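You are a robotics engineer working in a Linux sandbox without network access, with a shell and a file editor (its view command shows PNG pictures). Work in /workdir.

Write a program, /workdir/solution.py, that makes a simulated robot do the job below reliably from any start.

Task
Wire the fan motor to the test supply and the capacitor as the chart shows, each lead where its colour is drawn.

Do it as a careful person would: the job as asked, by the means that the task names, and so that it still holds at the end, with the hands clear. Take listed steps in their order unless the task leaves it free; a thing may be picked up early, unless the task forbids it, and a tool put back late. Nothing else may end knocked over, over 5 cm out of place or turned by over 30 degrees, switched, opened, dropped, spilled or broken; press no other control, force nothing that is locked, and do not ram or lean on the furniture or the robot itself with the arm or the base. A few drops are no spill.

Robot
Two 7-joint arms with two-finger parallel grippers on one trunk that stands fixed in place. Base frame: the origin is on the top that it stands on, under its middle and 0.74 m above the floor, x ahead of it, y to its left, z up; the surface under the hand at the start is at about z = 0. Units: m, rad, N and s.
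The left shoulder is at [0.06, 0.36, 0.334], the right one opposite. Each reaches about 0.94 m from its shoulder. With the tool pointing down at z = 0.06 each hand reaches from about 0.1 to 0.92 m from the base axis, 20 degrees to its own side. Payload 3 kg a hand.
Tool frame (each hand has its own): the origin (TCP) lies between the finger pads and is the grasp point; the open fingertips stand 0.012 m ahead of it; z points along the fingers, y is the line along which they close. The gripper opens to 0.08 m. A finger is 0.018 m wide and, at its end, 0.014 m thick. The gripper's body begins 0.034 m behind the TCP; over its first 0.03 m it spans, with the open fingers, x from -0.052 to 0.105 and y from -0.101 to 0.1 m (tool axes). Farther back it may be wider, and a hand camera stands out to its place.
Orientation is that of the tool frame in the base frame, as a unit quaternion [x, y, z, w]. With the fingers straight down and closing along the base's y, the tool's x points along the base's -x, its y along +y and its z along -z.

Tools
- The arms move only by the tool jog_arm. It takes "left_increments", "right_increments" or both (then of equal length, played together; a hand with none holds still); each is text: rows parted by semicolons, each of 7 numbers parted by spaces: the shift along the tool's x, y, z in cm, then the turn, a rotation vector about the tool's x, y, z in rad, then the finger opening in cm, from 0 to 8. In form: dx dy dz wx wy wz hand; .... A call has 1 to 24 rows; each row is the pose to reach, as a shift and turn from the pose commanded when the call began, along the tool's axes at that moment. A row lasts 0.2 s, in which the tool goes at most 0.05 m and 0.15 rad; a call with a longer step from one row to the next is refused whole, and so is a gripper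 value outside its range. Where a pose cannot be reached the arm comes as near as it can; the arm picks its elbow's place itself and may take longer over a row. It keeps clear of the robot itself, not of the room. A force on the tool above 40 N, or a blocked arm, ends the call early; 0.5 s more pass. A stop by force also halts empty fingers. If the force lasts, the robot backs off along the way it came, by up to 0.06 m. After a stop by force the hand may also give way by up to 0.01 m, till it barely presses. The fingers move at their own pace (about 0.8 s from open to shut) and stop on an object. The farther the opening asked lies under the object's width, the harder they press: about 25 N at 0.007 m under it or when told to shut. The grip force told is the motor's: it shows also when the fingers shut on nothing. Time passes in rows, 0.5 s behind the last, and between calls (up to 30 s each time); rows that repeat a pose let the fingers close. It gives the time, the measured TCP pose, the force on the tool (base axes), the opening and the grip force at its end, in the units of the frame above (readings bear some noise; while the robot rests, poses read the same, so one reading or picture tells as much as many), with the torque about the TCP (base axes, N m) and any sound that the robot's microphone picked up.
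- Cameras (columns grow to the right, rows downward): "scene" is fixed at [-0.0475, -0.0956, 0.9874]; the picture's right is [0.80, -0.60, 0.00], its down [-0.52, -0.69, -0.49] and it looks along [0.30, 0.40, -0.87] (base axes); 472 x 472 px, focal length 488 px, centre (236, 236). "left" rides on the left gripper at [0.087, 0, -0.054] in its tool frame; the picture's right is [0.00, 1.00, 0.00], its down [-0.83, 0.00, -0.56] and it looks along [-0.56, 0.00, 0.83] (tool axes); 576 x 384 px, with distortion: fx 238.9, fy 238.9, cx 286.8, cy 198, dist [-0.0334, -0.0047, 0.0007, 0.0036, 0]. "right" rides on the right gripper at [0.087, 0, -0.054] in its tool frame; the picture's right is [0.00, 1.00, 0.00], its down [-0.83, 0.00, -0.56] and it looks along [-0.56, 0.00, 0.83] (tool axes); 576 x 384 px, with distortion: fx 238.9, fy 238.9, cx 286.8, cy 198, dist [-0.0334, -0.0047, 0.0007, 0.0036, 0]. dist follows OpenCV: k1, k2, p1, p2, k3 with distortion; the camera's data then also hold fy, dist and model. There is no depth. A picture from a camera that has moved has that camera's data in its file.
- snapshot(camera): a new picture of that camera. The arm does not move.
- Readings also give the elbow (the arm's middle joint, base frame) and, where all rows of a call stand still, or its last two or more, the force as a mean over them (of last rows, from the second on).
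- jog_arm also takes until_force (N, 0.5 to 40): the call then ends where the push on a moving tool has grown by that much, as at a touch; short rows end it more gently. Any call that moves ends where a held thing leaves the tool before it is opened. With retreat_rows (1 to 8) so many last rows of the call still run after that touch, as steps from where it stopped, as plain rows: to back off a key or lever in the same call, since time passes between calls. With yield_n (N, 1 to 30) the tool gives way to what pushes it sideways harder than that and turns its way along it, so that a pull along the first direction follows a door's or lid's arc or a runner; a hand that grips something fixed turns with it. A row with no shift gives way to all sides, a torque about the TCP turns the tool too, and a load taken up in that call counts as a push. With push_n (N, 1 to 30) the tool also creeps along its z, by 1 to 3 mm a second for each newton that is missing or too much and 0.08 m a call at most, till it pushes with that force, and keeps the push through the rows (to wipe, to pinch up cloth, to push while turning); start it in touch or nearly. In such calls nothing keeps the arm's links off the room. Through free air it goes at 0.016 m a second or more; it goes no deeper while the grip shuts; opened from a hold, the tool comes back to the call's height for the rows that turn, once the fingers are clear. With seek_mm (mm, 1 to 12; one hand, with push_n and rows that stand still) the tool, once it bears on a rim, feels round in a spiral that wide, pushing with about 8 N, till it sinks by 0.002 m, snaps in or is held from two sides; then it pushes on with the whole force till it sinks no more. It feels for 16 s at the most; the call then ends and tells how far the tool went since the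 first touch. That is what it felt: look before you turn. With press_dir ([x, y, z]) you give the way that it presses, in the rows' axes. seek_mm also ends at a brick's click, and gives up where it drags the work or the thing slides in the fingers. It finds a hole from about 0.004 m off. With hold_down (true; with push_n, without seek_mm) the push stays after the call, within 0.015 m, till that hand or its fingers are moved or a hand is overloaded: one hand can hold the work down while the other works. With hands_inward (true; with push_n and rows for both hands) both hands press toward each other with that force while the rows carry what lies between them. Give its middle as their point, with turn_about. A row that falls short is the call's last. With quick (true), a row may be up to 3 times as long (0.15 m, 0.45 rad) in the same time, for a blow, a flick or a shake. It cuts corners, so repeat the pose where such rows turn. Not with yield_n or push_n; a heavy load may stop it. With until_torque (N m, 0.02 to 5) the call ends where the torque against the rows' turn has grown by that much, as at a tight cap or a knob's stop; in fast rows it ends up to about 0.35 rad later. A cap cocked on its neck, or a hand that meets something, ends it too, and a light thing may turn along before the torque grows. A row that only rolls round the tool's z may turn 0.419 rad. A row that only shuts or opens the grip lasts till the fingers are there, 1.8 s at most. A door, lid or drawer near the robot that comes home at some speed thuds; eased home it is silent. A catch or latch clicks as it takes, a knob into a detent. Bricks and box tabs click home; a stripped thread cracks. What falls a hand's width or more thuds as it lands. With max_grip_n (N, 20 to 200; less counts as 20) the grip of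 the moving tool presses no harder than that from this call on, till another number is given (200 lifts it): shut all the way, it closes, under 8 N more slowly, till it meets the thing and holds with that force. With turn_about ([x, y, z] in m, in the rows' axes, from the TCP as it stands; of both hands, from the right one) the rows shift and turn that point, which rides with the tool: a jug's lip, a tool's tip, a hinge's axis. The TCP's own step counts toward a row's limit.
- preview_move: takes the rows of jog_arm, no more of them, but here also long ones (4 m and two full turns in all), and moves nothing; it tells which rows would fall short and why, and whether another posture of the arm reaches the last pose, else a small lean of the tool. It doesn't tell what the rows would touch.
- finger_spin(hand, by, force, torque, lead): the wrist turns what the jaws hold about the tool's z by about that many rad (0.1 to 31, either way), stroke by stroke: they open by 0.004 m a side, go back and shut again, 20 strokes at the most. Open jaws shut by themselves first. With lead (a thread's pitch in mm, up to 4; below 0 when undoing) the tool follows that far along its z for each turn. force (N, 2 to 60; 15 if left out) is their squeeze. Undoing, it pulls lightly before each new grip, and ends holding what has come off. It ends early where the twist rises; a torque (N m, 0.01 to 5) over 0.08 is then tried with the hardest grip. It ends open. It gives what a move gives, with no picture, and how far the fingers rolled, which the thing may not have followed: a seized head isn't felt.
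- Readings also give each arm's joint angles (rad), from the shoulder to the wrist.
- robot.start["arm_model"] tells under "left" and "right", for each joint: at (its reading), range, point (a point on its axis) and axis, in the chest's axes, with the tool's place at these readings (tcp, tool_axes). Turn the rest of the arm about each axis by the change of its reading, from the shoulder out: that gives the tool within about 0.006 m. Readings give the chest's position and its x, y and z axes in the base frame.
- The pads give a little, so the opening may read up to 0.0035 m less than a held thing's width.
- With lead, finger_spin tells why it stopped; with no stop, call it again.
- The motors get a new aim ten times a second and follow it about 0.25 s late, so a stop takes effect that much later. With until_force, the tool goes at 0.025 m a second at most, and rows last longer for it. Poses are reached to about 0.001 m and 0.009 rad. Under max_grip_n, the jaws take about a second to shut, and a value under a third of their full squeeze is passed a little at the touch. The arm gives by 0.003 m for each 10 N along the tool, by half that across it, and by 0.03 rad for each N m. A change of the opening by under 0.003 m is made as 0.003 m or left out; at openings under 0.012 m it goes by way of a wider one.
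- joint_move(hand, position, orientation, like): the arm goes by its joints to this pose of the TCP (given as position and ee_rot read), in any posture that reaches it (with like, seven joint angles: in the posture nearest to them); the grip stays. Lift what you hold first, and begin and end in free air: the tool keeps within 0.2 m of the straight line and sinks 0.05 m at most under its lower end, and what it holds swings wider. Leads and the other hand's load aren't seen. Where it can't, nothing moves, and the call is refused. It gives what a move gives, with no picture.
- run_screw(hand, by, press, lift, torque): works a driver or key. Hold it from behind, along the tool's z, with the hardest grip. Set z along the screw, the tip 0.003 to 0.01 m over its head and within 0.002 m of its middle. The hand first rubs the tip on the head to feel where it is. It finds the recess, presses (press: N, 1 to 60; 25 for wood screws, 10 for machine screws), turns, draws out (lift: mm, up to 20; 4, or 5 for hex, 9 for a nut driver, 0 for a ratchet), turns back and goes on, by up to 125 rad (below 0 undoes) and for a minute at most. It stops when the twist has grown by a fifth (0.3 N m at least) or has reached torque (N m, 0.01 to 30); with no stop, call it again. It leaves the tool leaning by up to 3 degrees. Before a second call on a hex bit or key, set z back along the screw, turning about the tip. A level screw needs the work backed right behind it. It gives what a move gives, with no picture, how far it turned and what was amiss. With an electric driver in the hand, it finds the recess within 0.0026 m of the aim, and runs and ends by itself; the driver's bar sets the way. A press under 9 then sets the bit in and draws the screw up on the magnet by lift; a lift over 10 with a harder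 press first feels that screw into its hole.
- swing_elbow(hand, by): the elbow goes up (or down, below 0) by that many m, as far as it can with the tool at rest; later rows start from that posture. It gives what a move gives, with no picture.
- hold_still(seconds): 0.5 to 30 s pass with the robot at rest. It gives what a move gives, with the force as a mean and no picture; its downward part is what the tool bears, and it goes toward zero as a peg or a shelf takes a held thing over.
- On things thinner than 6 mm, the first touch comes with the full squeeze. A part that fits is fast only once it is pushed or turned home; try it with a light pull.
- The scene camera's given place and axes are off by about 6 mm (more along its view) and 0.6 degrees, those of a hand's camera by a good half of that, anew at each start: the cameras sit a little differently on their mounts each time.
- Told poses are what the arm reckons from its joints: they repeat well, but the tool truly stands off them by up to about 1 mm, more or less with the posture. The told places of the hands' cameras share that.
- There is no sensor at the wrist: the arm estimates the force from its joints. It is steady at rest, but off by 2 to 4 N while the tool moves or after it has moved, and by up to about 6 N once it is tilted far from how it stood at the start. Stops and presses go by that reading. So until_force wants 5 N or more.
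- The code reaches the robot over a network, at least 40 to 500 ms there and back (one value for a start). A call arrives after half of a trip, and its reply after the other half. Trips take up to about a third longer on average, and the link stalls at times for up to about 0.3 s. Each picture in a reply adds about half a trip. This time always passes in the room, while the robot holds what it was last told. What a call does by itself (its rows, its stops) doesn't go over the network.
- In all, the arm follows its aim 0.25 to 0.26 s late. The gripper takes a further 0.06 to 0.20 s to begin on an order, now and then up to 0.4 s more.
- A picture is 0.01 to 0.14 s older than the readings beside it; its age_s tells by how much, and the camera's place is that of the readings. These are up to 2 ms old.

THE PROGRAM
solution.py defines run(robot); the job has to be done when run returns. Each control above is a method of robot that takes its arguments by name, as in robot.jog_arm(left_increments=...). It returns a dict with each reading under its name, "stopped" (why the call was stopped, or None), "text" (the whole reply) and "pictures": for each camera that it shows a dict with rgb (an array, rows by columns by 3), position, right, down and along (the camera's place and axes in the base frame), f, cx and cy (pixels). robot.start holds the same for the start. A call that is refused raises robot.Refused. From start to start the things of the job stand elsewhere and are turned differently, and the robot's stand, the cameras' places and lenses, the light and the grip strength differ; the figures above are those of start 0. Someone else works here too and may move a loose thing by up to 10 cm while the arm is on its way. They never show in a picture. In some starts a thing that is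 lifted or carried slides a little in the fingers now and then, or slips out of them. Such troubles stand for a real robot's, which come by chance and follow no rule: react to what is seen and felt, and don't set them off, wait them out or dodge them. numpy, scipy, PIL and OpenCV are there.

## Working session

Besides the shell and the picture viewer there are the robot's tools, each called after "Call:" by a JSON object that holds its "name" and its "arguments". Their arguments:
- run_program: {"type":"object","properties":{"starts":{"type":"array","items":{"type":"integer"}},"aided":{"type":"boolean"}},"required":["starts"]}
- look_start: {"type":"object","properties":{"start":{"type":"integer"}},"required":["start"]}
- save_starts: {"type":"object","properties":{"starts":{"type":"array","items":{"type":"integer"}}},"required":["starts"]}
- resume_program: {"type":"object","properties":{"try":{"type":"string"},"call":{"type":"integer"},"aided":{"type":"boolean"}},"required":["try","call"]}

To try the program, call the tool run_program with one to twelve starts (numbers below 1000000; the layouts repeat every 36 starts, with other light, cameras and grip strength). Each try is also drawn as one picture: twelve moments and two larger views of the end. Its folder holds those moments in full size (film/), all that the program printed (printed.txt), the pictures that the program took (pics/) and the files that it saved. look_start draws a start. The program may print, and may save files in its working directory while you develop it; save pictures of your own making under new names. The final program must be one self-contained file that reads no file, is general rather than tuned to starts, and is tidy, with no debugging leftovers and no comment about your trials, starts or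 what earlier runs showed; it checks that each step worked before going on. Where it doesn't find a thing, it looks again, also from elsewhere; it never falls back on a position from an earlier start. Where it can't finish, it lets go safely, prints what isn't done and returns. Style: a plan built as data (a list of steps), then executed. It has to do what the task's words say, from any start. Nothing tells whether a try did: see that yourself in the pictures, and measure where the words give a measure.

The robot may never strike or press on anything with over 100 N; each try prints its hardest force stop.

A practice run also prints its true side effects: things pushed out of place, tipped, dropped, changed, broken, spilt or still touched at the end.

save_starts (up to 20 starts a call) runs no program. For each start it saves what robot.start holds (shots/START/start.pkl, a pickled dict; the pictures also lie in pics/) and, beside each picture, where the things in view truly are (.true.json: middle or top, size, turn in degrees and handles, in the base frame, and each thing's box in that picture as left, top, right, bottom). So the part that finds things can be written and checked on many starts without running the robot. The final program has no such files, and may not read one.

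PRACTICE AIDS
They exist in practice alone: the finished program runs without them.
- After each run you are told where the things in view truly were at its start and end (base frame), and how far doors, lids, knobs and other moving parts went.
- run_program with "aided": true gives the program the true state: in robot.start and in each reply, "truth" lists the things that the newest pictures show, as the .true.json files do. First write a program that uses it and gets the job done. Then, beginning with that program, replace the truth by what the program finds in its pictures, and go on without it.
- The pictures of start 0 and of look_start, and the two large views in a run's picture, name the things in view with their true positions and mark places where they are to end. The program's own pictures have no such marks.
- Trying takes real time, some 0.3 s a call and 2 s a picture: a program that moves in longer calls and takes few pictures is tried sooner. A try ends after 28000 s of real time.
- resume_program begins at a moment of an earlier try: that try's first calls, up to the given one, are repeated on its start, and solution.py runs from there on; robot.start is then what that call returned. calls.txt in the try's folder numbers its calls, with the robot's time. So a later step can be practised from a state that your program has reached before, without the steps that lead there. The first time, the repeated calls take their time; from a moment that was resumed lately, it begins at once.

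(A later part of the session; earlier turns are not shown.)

View /workdir/runs/068_start369/film.png

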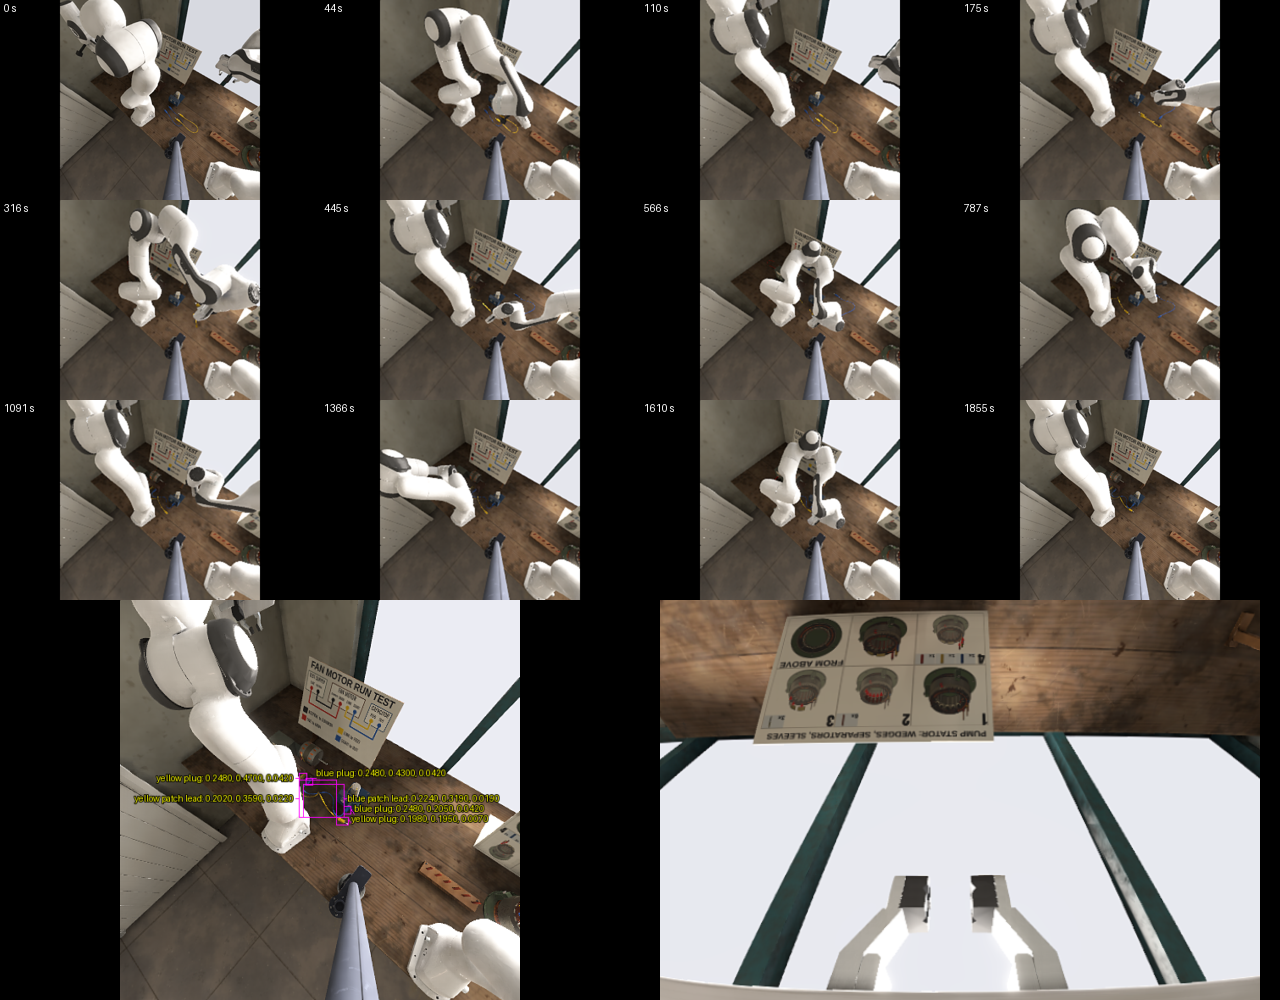

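```bash
cd /workdir && cat > my/mosaic.py <<'EOF'
import sys
from PIL import Image, ImageDraw
run=sys.argv[1]; names=sys.argv[3:]; out=sys.argv[2]
cols=4; w,h=432,288
W=Image.new('RGB',(cols*w,h*((len(names)+cols-1)//cols)))
for i,n in enumerate(names):
    im=Image.open(f'runs/{run}/pics/{n}.png').convert('RGB').resize((w,h),Image.LANCZOS)
    ImageDraw.Draw(im).text((4,4),n,fill=(0,255,0))
    W.paste(im,((i%cols)*w,(i//cols)*h))
W.save(out)
EOF
python my/mosaic.py 068_start369 my/z.png 073_right 085_left 101_left 145_left 154_right 164_right 182_right 191_right 222_right 231_right 240_left 244_left 254_left 258_left 270_left 273_left
python my/mosaic.py 068_start361 my/z2.png 046_left 060_right 073_right 082_left 093_left 143_left 150_left 153_left 160_left 172_left 183_left 222_left 234_right 243_right 250_right 257_left
```

```text
(no output)
```

View /workdir/my/z.png

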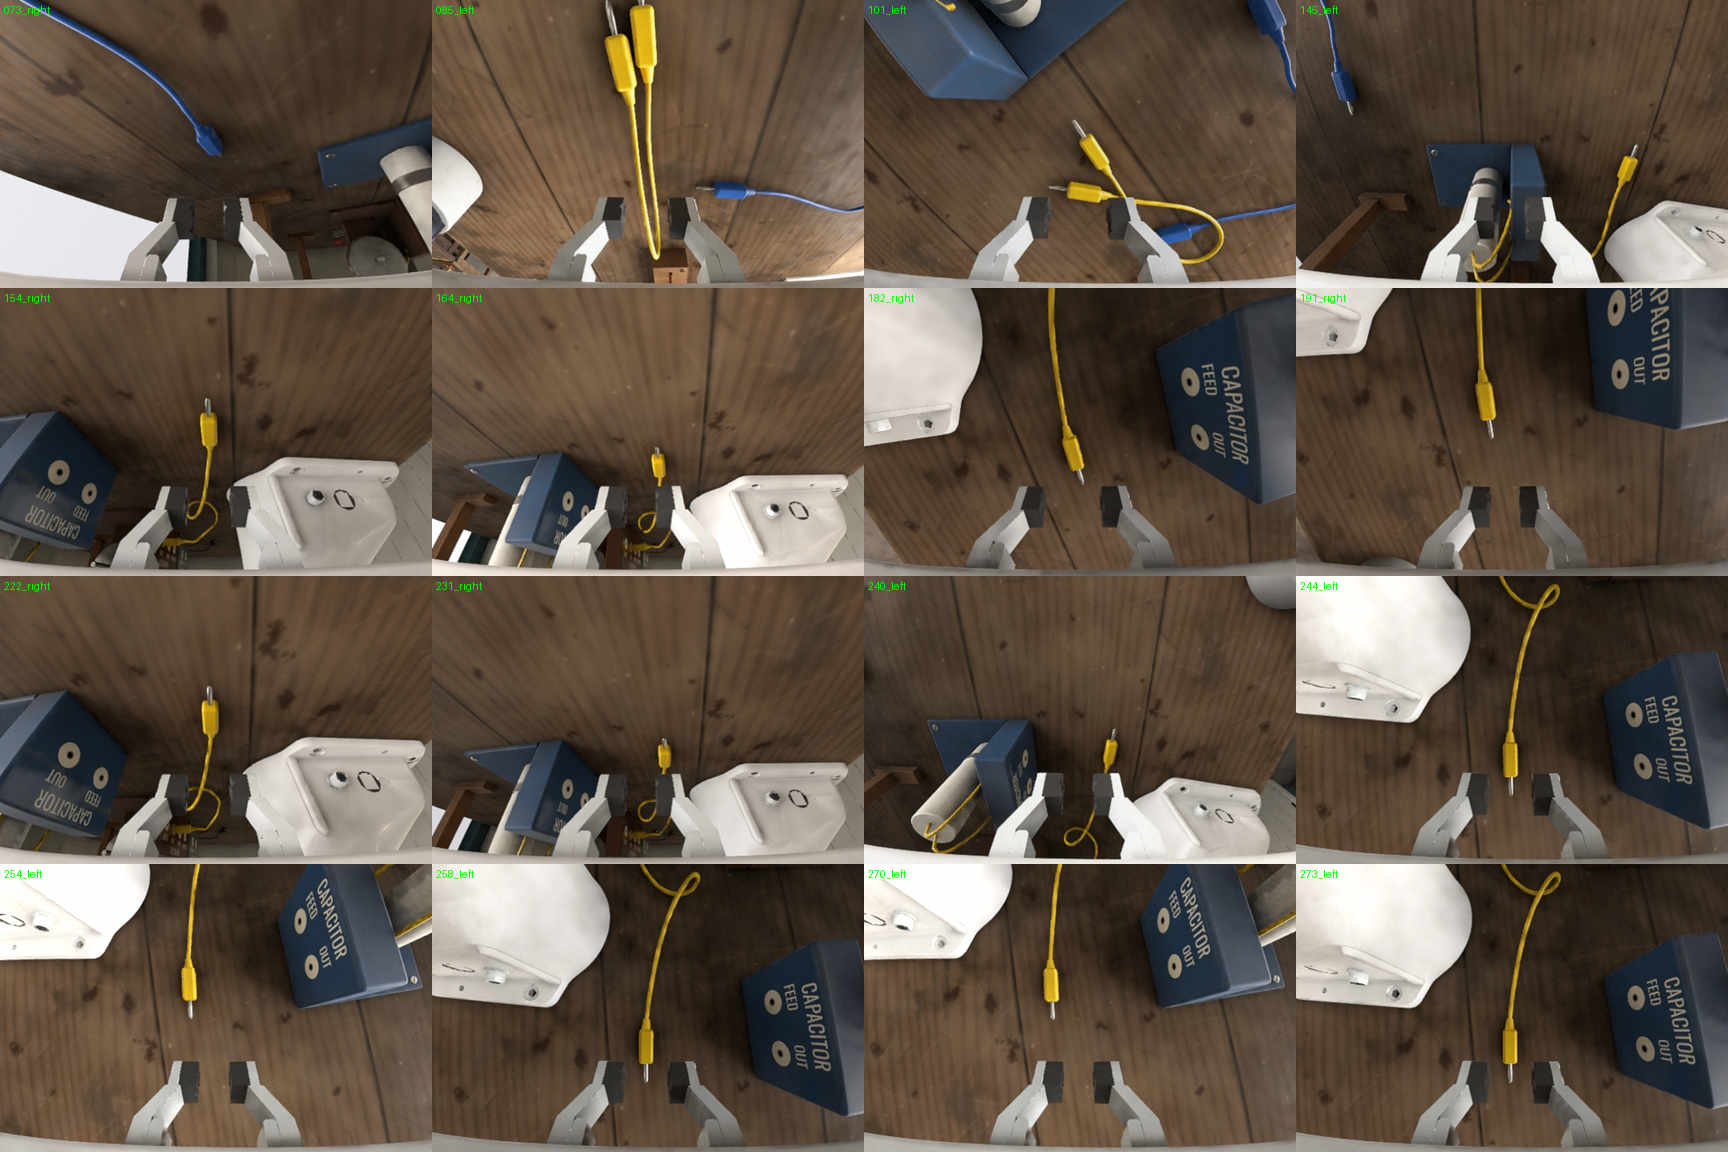

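View /workdir/my/z2.png

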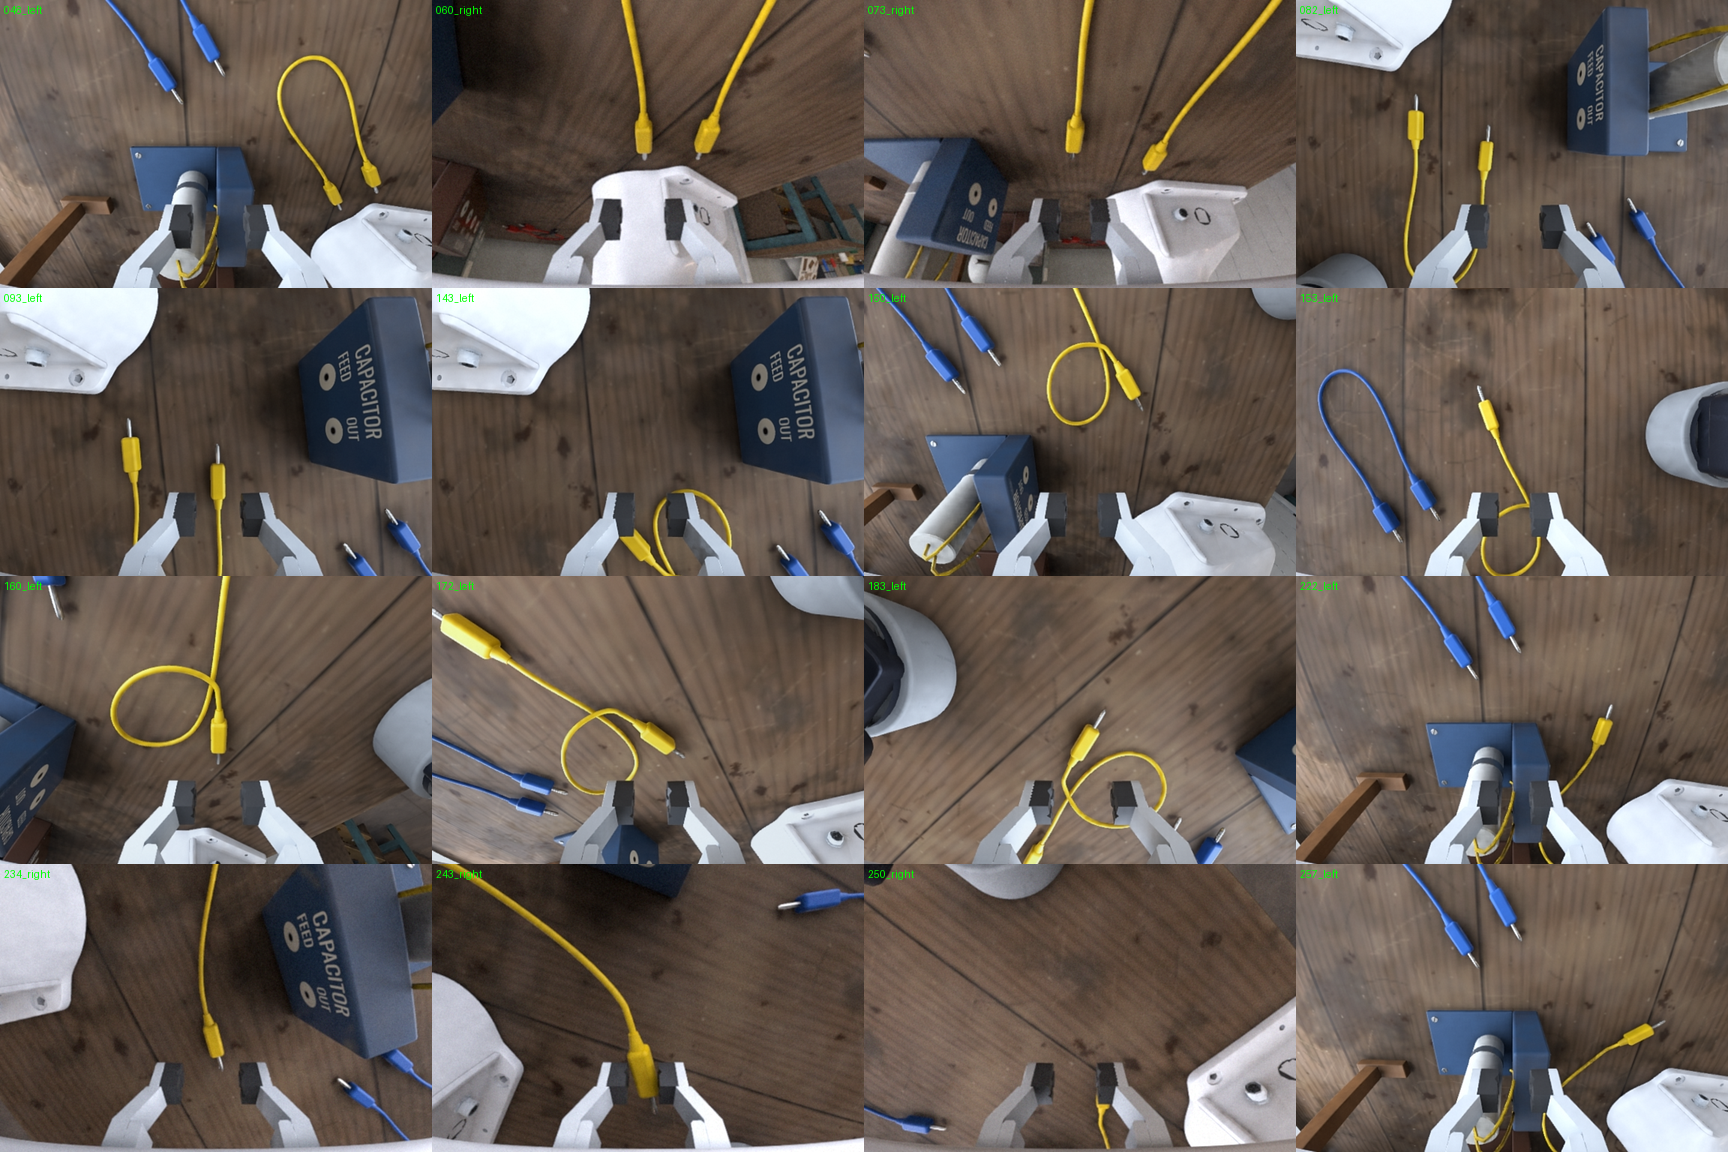

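```bash
cd /workdir && cat my/t95.py; cat my/build.py; cat src/debug.py 2>/dev/null || ls src; python my/mosaic.py 068_start361 my/z2.png 260_left 263_left 270_left 314_left 323_right 518_left 525_left 528_left 537_right 548_right 555_left 557_left 562_left 572_left 362_left 370_left
```

```text
exec(open('/workdir/my/t30.py').read().split("def one")[0]); P=builtins.print
def load_snap(run,k):
    d=pickle.load(open(f'/workdir/runs/{run}/snap{k:02d}.pkl','rb')); n=int(run.split('start')[1]); j=fake_job(n); b=j.bench
    b.panels=d['panels']; j.body.furniture=furniture(b.panels); b.seated=d['seated']; b.loose=[Plug(*p) for p in d['loose']]; return j
if __name__=='__main__':
  for a in sys.argv[1:]:
    run,k,s=a.split(','); j=load_snap(run,int(k)); b=j.bench; pl=j.planner; H=b.plugs(CHART[s])[0]; puts=pl.ways_to_socket(s)
    P(a,b.panels.round(4).tolist(),b.seated,H.spot,[(w.hand[0],round(w.hold.pitch*57.3),round(w.hold.back,3),w.hold.dip) for w in puts])
    M=pl.ways_to_move(H); P(' moves',len(M),[(x.spot*[100,100,180/PI]).round(1).tolist() for x in islice(pl.stages(H,puts),5)])
    for spot in ((.145,.173,-1.83),(.123,.134,-1.83))[s=='OUT':][:1]:
        b.set_clutter(H); P(' ',np.round(np.array(j.body.tool_clearance([grasp(lying(np.array(spot)),w.hold) for w in puts],2*OPEN))*1e3).tolist())
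    r=pl.route_to_socket(H,puts,SMOOTH) or pl.route_to_stage(H,puts,SMOOTH); P(' ',r and (desc(r),r.take.hold.back,r.put.plug and r.put.plug.spot))
import re,ast,sys
HEAD='''"""Wires the fan motor to the test supply and the capacitor as the chart shows.

The hand cameras find the sockets, read the chart and find the loose plugs. A plan of steps then seats the plugs one by
one. Each is taken, carried on a route that lays its lead clear of the robot, and pushed in until it snaps.
"""
'''
raw=''.join(open(f'/workdir/src/{f}.py').read() for f in ('core','motion','vision','leads','panels','bench','plan','task'))
s=''.join(l for l in raw.splitlines(True) if 'DBG' not in l and 'DEBUG(' not in l)
s=HEAD+s; ast.parse(s); open('/workdir/my/final.py','w').write(s); print(len(s.splitlines()),'lines; longest',max(map(len,s.splitlines())))
if sys.argv[1:]==['dev']: open('/workdir/solution.py','w').write(HEAD+raw+open('/workdir/my/debug.py').read())
if sys.argv[1:]==['final']: open('/workdir/solution.py','w').write(s)
bench.py
core.py
leads.py
motion.py
panels.py
plan.py
task.py
vision.py
```

View /workdir/my/z2.png

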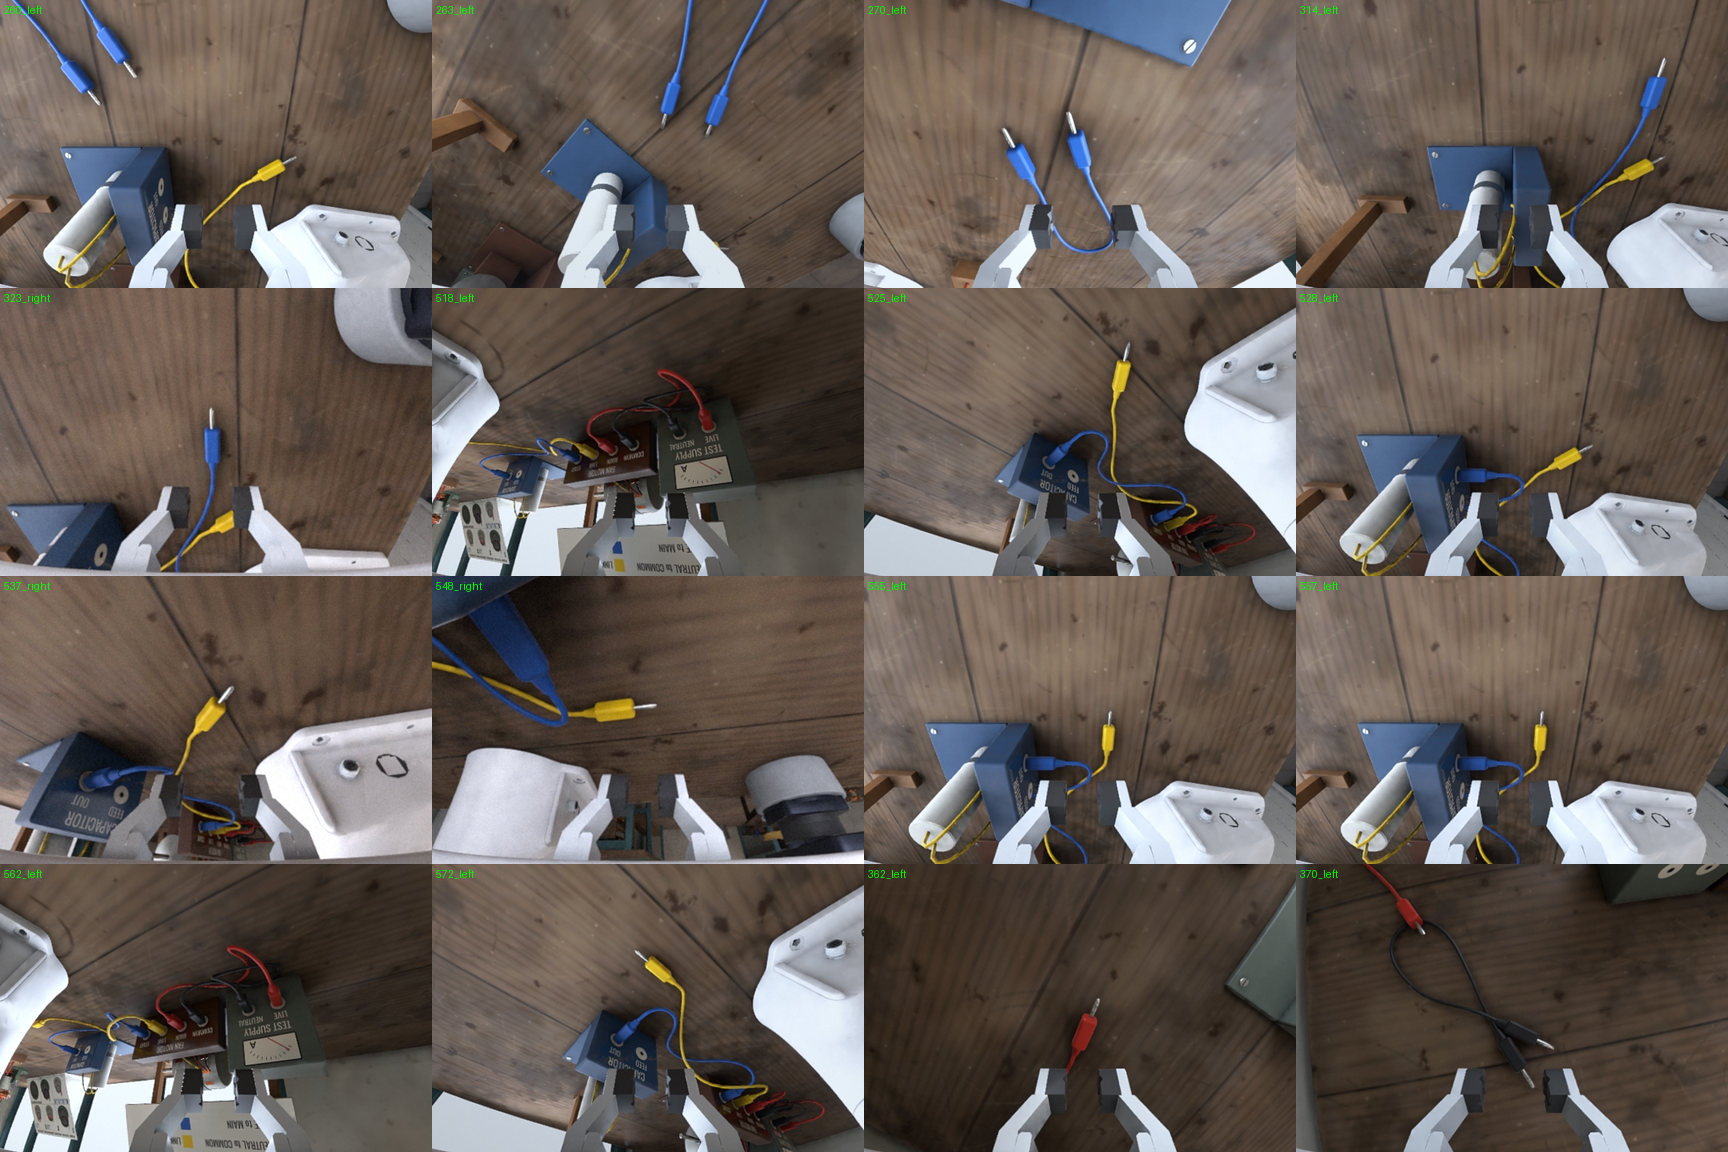

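```bash
cd /workdir && sed -n 1,150p src/motion.py; sed -n 295,400p src/motion.py
```

```text
# ---------------------------------------------------------------- moving

POLE = Box((-0.022, -0.022, 0), (0.022, 0.022, 1.0), round_about=2)
POLE_BASE = [Box((-0.057, -0.057, 0), (0.057, 0.057, 0.085), round_about=2),
             Box((-0.13, -0.034, 0.075), (0.086, 0.034, 0.115))]
KEEP_OFF = 0.021  # the gap that the controller keeps between parts of the robot
PARKED = {"left": np.array([0.7, -0.3, -1.5, 1.6, 0, 1.7, 0]), "right": np.array([0.0, -0.45, 0, 1.9, 0, 1.5, 0])}
CABLE_LAYER = 0.075  # empty hands travel above the cables
BARRED, TOUCHING = 100.0, 3.5
PART = 8


def other(hand):
    return HANDS[hand == "left"]


class Body:
    """The robot: its readings, its room to move, and its motions. One arm works while the other is parked."""

    def __init__(self, robot):
        self.robot = robot
        self.state = robot.start
        self.arms = {hand: Arm(hand, robot.start) for hand in HANDS}
        self.opening = {hand: self.width(hand) for hand in HANDS}
        self.resting = {hand: self.arms[hand].balls(self.joints(hand), 0.08)[0] for hand in HANDS}
        self.furniture, self.clutter = [], []
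        self.random = np.random.default_rng(1)
        self.knocks, self.wary, self.snapped = 0, False, False

    def heed(self, reply):
        """Takes in the reply to a move. After a knock the arm feels its way, and after a few it stops for good."""
        self.state = reply
        self.snapped |= "snap" in reply["text"]
        if "passed its limit" in (reply["stopped"] or ""):
            print("DBG KNOCK", reply["stopped"][:90], reply["left_position"], reply["right_position"])
            self.knocks, self.wary = self.knocks + 1, True
            if self.knocks > 4:
                raise Stuck("the arm keeps running into something")

    def joints(self, hand):
        return np.array(self.state[hand + "_joint angles"])

    def pose(self, hand):
        return np.array(self.state[hand + "_position"]), Rotation.from_quat(self.state[hand + "_ee_rot"]).as_matrix()

    def width(self, hand):
        return self.state[hand + "_gripper_width"]

    def room(self, points, floor=0.0):
        """How far points are from the bench and what stands on it."""
        boxes = POLE_BASE + self.furniture + self.clutter
        return np.min([points[..., 2] - floor] + [box.distance(points) for box in boxes], 0)

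    def tool_clearance(self, poses, opening):
        """For each pose of a hand: the gap to the robot's feet and pole beyond what must be kept, and to the room."""
        points = np.array([position + ball_places(opening)[TOOL] @ axes.T for position, axes in poses])
        feet = np.vstack([balls[BALL_LINK == 0] for balls in self.resting.values()])
        own = np.minimum((gaps(points, feet) - np.tile(RADII[BALL_LINK == 0], 2)).min(2), POLE.distance(points))
        return (own - RADII[TOOL]).min(1) - KEEP_OFF, (self.room(points, -0.02 * FINGER[TOOL]) - RADII[TOOL]).min(1)

    def clearance(self, hand, q, opening):
        """The same two gaps for postures of an arm, ball by ball."""
        balls = self.arms[hand].balls(q, opening)
        bulky, foot, moving, far = RADII > 0.011, BALL_LINK == 0, BALL_LINK > 1, BALL_LINK > 3
        still = np.vstack([self.resting[other(hand)][bulky], balls[0, foot]])
        sizes = np.r_[(RADII + 0.025 * SHOULDER_END)[bulky], RADII[foot]]
        own, room = np.ones((2,) + balls.shape[:2])
        own[:, moving] = POLE.distance(balls[:, moving]) - RADII[moving]
        own[:, far] = np.minimum(own[:, far], (gaps(balls[:, far], still) - sizes).min(2) - RADII[far])
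        own[:, OUTER] = np.minimum(own[:, OUTER], (gaps(balls[:, INNER], balls[:, OUTER]) - TOUCH).min(1))
        room[:, moving] = self.room(balls[:, moving]) - RADII[moving]
        return own - KEEP_OFF, room

    def strain(self, hand, q):
        """A cost for how near the arm's links come to stops and obstacles."""
        own, room = (gap[:, ~TOOL].min(1) for gap in self.clearance(hand, q, 0.02))
        slack = self.arms[hand].slack(q)
        cost = 4 * np.exp(-own.clip(0) / 0.015) + 2 * np.exp(-room.clip(0) / 0.015) + 3 * np.exp(-slack.clip(0) / 0.1)
        return cost + BARRED * ((own < 0) | (room < 0.005) | (slack < 0.04))

    def postures(self, hand, pose, count=14):
        """Some easy and unlike postures for a pose."""
        q = self.arms[hand].postures(*pose, 64)
        if not len(q):
            return q
        cost, chosen = self.strain(hand, q), []
        for i in np.argsort(cost):
            if cost[i] < BARRED and len(chosen) < count and all(norm(q[i] - q[j]) > 0.45 for j in chosen):
                chosen.append(i)
        return q[chosen]

    def track(self, hand, q, poses):
        """The paths of postures as the tool passes through the poses, and which of them are lost on the way."""
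        paths, lost = [], np.zeros(len(q), bool)
        for pose in poses:
            last = q
            q, there = self.arms[hand].follow(q, *pose)
            lost |= ~there | (np.abs(q - last).max(1) > 0.6)
            paths.append(q)
        return np.stack(paths, 1), lost

    def crowding(self, hand, paths, free, leeway):
        """How hard paths press on their bounds, from 0 to TOUCHING and on; the tool counts at its free poses only."""
        arm, q = self.arms[hand], paths.reshape(-1, 7)
        counted = np.resize(free, len(q))[:, None]
        spaces = [np.where(counted | ~TOOL, gap, 1) for gap in self.clearance(hand, q, 0.013)]
        spaces += [np.where(counted, leeway(*arm.pose(q)), 1), 0.1 * (q - arm.range[:, 0]), 0.1 * (arm.range[:, 1] - q)]
        return np.logaddexp(0, TOUCHING - np.hstack(spaces) / 0.004).reshape(paths.shape[:-1] + (-1,))

    def thread(self, hand, poses):
        """A rough path of postures through poses; it passes over those that are out of reach."""
        layers = {i: self.arms[hand].postures(*pose, 72)
                  for i, pose in enumerate(poses) if i % 2 or i in (0, len(poses) - 1)}
        paths, totals, passed = None, None, []
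        for i, q in layers.items():
            if not len(q):
                continue
            costs = 2 * np.minimum(self.strain(hand, q), 15)
            if passed:
                sums = totals + 40 * gaps(q, paths[:, -1]) ** 2 / (i - passed[-1])
                paths, totals = np.concatenate([paths[sums.argmin(1)], q[:, None]], 1), sums.min(1) + costs
            else:
                paths, totals = q[:, None], costs
            passed.append(i)
        return np.array([np.interp(np.arange(len(poses)), passed, joint) for joint in paths[totals.argmin()].T]).T

    def ease(self, hand, poses, free, leeway):
        """A path of postures that keeps off its bounds, and strictly to the poses that are not free; and its cost."""
        arm, path = self.arms[hand], self.thread(hand, poses)
        places, frames = (np.array(part) for part in zip(*poses))
        weights = np.repeat(np.where(free[:, None], [30, 3], [1500, 300]), 3, 1)
        nodes = np.eye(len(path))
        steps = np.diff(nodes, axis=0)
        smooth = np.kron(40 * steps.T @ steps, np.eye(7))
        legs = np.flatnonzero(free[1:] | free[:-1])
        blend = np.vstack([nodes, nodes[legs] + 0.5 * steps[legs], nodes[legs[-1:]] + 0.8 * steps[legs[-1:]]])
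        spread, between_nodes = np.kron(blend, np.eye(7)), len(blend) - len(path)
        best = (np.inf, path, BARRED)
        for count in range(24):
            path[~free] = arm.follow(path[~free], places[~free], frames[~free])[0]
            paths = blend @ path + 1e-5 * np.eye(8, 7, -1)[:, None]
            position, axes = arm.pose(paths[:, :len(path)].reshape(-1, 7))
            spin = Rotation.from_matrix(axes @ np.tile(frames, (8, 1, 1)).swapaxes(1, 2)).as_rotvec()
            astray = np.c_[position - np.tile(places, (8, 1)), spin].reshape(8, -1, 6) * weights
            misses = np.concatenate([np.pad(astray, ((0, 0), (0, between_nodes), (0, 0))),
                                     self.crowding(hand, paths, np.r_[free, [True] * between_nodes], leeway)], -1)
            total = (misses[0] ** 2).sum() + path.ravel() @ smooth @ path.ravel()
            if total < best[0]:
    @contextmanager
    def alone(self, hand):
        """For planning: takes the other arm as parked."""
        idle = other(hand)
        kept, self.resting[idle] = self.resting[idle], self.arms[idle].balls(PARKED[idle], 0.08)[0]
        yield
        self.resting[idle] = kept

    def go(self, hand, goal):
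        """Takes an empty hand to a posture, with the other one out of the way."""
        self.park(other(hand))
        self.travel(hand, goal)

    def effort(self, hand, q):
        return norm((q - self.joints(hand)) * [1, 1, 1, 1, 0.7, 0.7, 0.5])

    def rows(self, hand, poses):
        here, axes = self.pose(hand)
        rows = [np.r_[(p - here) @ axes * 100, Rotation.from_matrix(axes.T @ r).as_rotvec(), self.opening[hand] * 100]
                for p, r in poses]
        return {hand + "_increments": "; ".join(" ".join(f"{value:.4f}" for value in row) for row in rows)}

    def jog(self, hand, poses, **options):
        """Plays poses, given in the base frame, as the rows of one call."""
        try:
            self.heed(self.robot.jog_arm(**self.rows(hand, poses), **options))
        except self.robot.Refused as why:
            raise Trouble(f"a move of the {hand} hand was refused: {why}") from why
        return self.state

    def glide(self, hand, *poses, step=0.02, until_force=15):
        """Moves the tool in straight lines through poses, until it is held up; tells whether it got there."""
        rows = []
        for first, second in zip((self.pose(hand),) + poses, poses):
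            count = int(max(norm(second[0] - first[0]), angle_between(second[1], first[1]) / 6) / step) + 1
            rows += [between(first, second, (i + 1) / count) for i in range(count)]
        for i in range(0, len(rows), 24):
            part = rows[i:i + 24]
            stopped = self.jog(hand, part, until_force=until_force)["stopped"]
            if stopped or norm(self.pose(hand)[0] - part[-1][0]) > 0.02:
                break
        position, axes = self.pose(hand)
        return norm(position - poses[-1][0]) < 0.0025 and angle_between(axes, poses[-1][1]) < 0.04

    def grip(self, hand, opening):
        self.opening[hand] = opening
        self.jog(hand, [self.pose(hand)])
```

```bash
cd /workdir && cat my/t30.py; cat my/debug.py; cat my/sub.py; sed -n 1,200p src/core.py | grep -n "HALF\|BODY\|PIN\b\|def \|class " | head -60; grep -n "def furniture" -A22 src/panels.py
```

```text
exec(open('/workdir/my/dev.py').read())
from multiprocessing import Pool
import builtins
def print(*a): pass
def desc(r): 
    h=r.take.hold; roll=np.degrees(Rotation.from_matrix(held_frame(r.put.poses[-1],h)[1]).as_rotvec()[0])
    return f"{r.take.hand[0]}{h.flip}/{np.degrees(h.pitch):.0f}"+(f"/{roll:.0f}" if not r.put.plug else '')+('c' if h.site else 's' if r.take.opening==WIDE else '')+f":{r.cost:.0f}"
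def best(j,H,s):
    pl=j.planner; puts=pl.ways_to_socket(s)
    if not puts: return 'NOPUT'
    r=pl.route_to_socket(H,puts)
    if r: return desc(r)
    r=pl.route_to_stage(H,puts); return 'STAGE '+desc(r) if r else 'NONE'
def one(n):
    j=fake_job(n); b=j.bench; pl=j.planner; out=[]; t=time.time(); hd=lambda s:sorted(b.plugs(CHART[s]),key=b.leads_the_way,reverse=True)
    for pair in (('LINK','START'),('COMMON','MAIN')):
        P=hd(pair[1])
        if P and min(p.spot[0] for p in P)<b.panels[1,0]-.02:
            r=next(filter(None,(pl.route_aside(x,PANEL_OF[b.partner(pair[1])]) for x in P)),None); out.append('aside '+(desc(r) if r else 'NONE'))
            if r: H=r.put.plug; b.loose=[p for p in b.loose if p.colour!=H.colour]+[H,H._replace(spot=H.spot-.25*heading(H.spot[2]))]; b.moved[H.colour]=H.spot,True
        for s in pair:
            P=hd(s)
            if len(P)==2: out.append(f"{s[:3]} {best(j,P[0],s)}")
            b.loose=[p for p in b.loose if p.colour!=CHART[s]]; b.seated|={s,b.partner(s)}
    return f'{n} '+' | '.join(out)+f' {time.time()-t:.0f}s'
if __name__=='__main__':
    with Pool(2) as p:
        for o in p.imap(one,[int(a) for a in sys.argv[1:]] or range(36)): builtins.print(o,flush=True)
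import json,builtins
_log=open('log.txt','w')
def LOG(*a): builtins.print(*a,file=_log,flush=True)
def print(*a,**k):
    LOG(*a)
    if not str(a[0]).startswith('DBG'): builtins.print(*a,**k)
def DEBUG(job,tag):
    b=job.body; be=job.bench
    if isinstance(tag,tuple): job.home=tag; return
    if tag.startswith('press'):
        h=job.held.take.hand; s=b.state
        LOG('DBG p'+tag[5:],((b.pose(h)[0]-job.home[0])*1000).round(1),'SNAP'*b.snapped+str(np.round(s[h+'_ft_force']).astype(int)),*(['sunk%.1f'%(1000*s.get(f'the {h} tool went since the first touch',[0])[0]),'MISS' if not s['stopped'] else '' if 'sank' in s['stopped'] or b.snapped else s['stopped'][28:110]] if tag=='press12' else [(s['stopped'] or '')[28:60]]))
    if tag=='survey':
        LOG('panels',be.panels.round(4).tolist(),'mounts',{h:(m*1000).round(1).tolist() for h,m in be.mounts.items()},'t',b.state['time_s'],''.join(c[0] for c in be.chart.values()))
        json.dump({'panels':be.panels.tolist(),'mounts':{h:m.tolist() for h,m in be.mounts.items()}},open('cal.json','w'))
    if tag in('grip','before') and 'truth' in b.robot.start:
        hand,colour,hold=job.held.take.hand,job.held.take.plug.colour,job.held.take.hold
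        r=b.robot.snapshot(camera=hand); p,a=b.pose(hand); p0,a0=grasp((np.zeros(3),np.eye(3)),hold); F=a@a0.T; o=p-F@p0
        T=[t for t in r['truth'] if t['name']==colour+' plug']
        if T:
            t=min(T,key=lambda t:norm(np.array(t['centre'])-p))
            LOG('  ',tag,'inhand',((np.array(t['centre'])-o)@F*1000+[12,0,0]).round(1),'tilt',t.get('tilt'),'w',b.width(hand),*(['F',np.round(b.state[hand+'_ft_force']).astype(int)] if tag=='before' else []),'t',b.state['time_s'])
        else: LOG('  ',tag,'no truth')
    if tag=='end': LOG('end',b.state['time_s'],sorted(be.seated))
import pickle
_pic=Bench.picture; _count=[0]
def _picture(self,hand):
    r=self.body.robot.snapshot(camera=hand); _count[0]+=1
    if self.panels is not None:
        pickle.dump(dict(hand=hand,pic=r['pictures'][hand],truth=r.get('truth'),state={k:v for k,v in self.body.state.items() if k not in('pictures','truth')},seated=set(self.seated),loose=[tuple(p) for p in self.loose],taken=self.taken,mounts=self.mounts,panels=self.panels,resting=self.body.resting),open(f'snap{_count[0]:02d}.pkl','wb'))
    return View(r['pictures'][hand],self.mounts[hand])
Bench.picture=_picture
_note=Bench.note
def _n(self,hand,view,least=0.65):
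    o=_note(self,hand,view,least); LOG('DBG note',_count[0],' '.join(f'{p.colour[:3]}({p.spot[0]:.3f},{p.spot[1]:.3f},{np.degrees(wrap(p.spot[2])):.0f}){len(p.cable)}' for p in self.loose if p.seen==self.taken)); return o
Bench.note=_n
_take=Job.take
def _t(self,route):
    w=route.take; h=w.hold; p=route.put.plug; f=lambda s:f'({s[0]:.3f},{s[1]:.3f},{np.degrees(wrap(s[2])):.0f})'
    LOG(f"GO {w.plug.colour}{f(w.plug.spot)} {w.hand[0]}{h.flip}/{np.degrees(h.pitch):.0f}"+('' if p else f"/{np.degrees(Rotation.from_matrix(held_frame(route.put.poses[-1],h)[1]).as_rotvec()[0]):.0f}/{h.back*1000:.0f}"),'cable%.0f'%(100*np.hypot(*h.site[:2])) if h.site else 'skew' if w.opening==WIDE else '','->',f(p.spot) if p else 'socket',f"cost {route.cost:.1f} t {self.body.state['time_s']:.0f} snap {_count[0]}")
    return _take(self,route)
Job.take=_t
PATIENCE=3000
def _p(f): return '/workdir/'+(f if '.' in f else f'src/{f}.py')
def sub(f,a,b):
    f=_p(f); s=open(f).read(); assert s.count(a)==1,(f,s.count(a),a); open(f,'w').write(s.replace(a,b))
def cut(f,a,b,new):
    f=_p(f); s=open(f).read(); i=s.index(a); j=s.index(b,i); open(f,'w').write(s[:i]+new+s[j:])
20:class Trouble(Exception):
24:class Stuck(Exception):
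30:def turn(axis, angle):
42:def unit(v):
46:def norm(v):
50:def heading(angle):
54:def wrap(angle):
58:def angle_between(a, b):
62:def grid(*spans):
66:def between(first, second, share):
72:def shifted(pose, shift):
76:def withdrawn(pose, distance):
80:class Box:
83:    def __init__(self, low, high, origin=(0, 0, 0), axes=np.eye(3), round_about=None):
89:    def distance(self, points):
98:    def hides(self, eye, points):
154:def ball_places(opening):
160:def gaps(a, b):
166:class Arm:
169:    def __init__(self, hand, start):
175:    def frames(self, q):
186:    def pose(self, q):
190:    def balls(self, q, opening):
194:    def slack(self, q):
198:    def postures(self, position, axes, count=90):
84:def furniture(panels):
85-    """The panels and the fixed things round them, out to the room's walls, as obstacles."""
86-    supply, motor, capacitor = np.c_[panels, np.zeros(3)]
87-    return [Box((0, -0.055, 0), (0.078, 0.055, 0.126), supply), Box((0, -0.055, 0), (0.14, 0.055, 0.004), supply),
88-            Box((0, -0.085, 0), (0.028, 0.085, 0.086), motor), Box((0, -0.085, 0), (0.14, 0.085, 0.004), motor),
89-            Box((0.04, -0.025, 0.04), (0.13, 0.064, 0.13), motor, round_about=1),
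90-            Box((0.05, -0.025, 0), (0.12, 0.064, 0.06), motor), Box((0.08, -0.08, 0.08), (0.09, 0, 0.09), motor),
91-            Box((0, -0.049, 0), (0.028, 0.049, 0.086), capacitor), Box((0, -0.049, 0), (0.14, 0.049, 0.004), capacitor),
92-            Box((0.029, -0.024, 0), (0.077, 0.024, 0.135), capacitor, round_about=2),
93-            Box((0, -0.22, -0.02), (0.3, 0.22, 0), *easel_frame(panels)),
94-            Box((0.18, -0.225, 0), (0.33, -0.195, 0.15), motor), Box((0.18, 0.115, 0), (0.33, 0.145, 0.15), motor),
95-            Box((-2, 0.53, 0), (2, 1, 2), motor), Box((-0.09, -1.3, 0), (0.6, -0.62, 0.15), motor),
96-            Box((0.14, -1.3, 0), (0.6, -0.59, 0.27), motor), Box((0.43, -2, -1), (2, 2, 2), motor),
97-            Box((-2, 0.41, -1), (-0.49, 2, 2), motor)]
98-
99-
100-def read_chart(view, panels):
101-    """The colour that the chart draws at each socket, or None if its row of dots is not all seen."""
102-    origin, axes = easel_frame(panels)
103-    up, left = np.meshgrid(np.arange(0.01, 0.28, 0.001), np.arange(0.21, -0.21, -0.001), indexing="ij")
104-    tint = view.sample(tints(view), origin + np.stack([up, left, 0 * up], -1) @ axes.T)
105-    light, red, blue = np.moveaxis(np.nan_to_num(tint - np.nanmedian(tint, (0, 1))), -1, 0)
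106-    inks = {"red": red > 0.55, "yellow": (blue < -0.55) & (red < 0.45), "blue": blue - red > 0.6,
```

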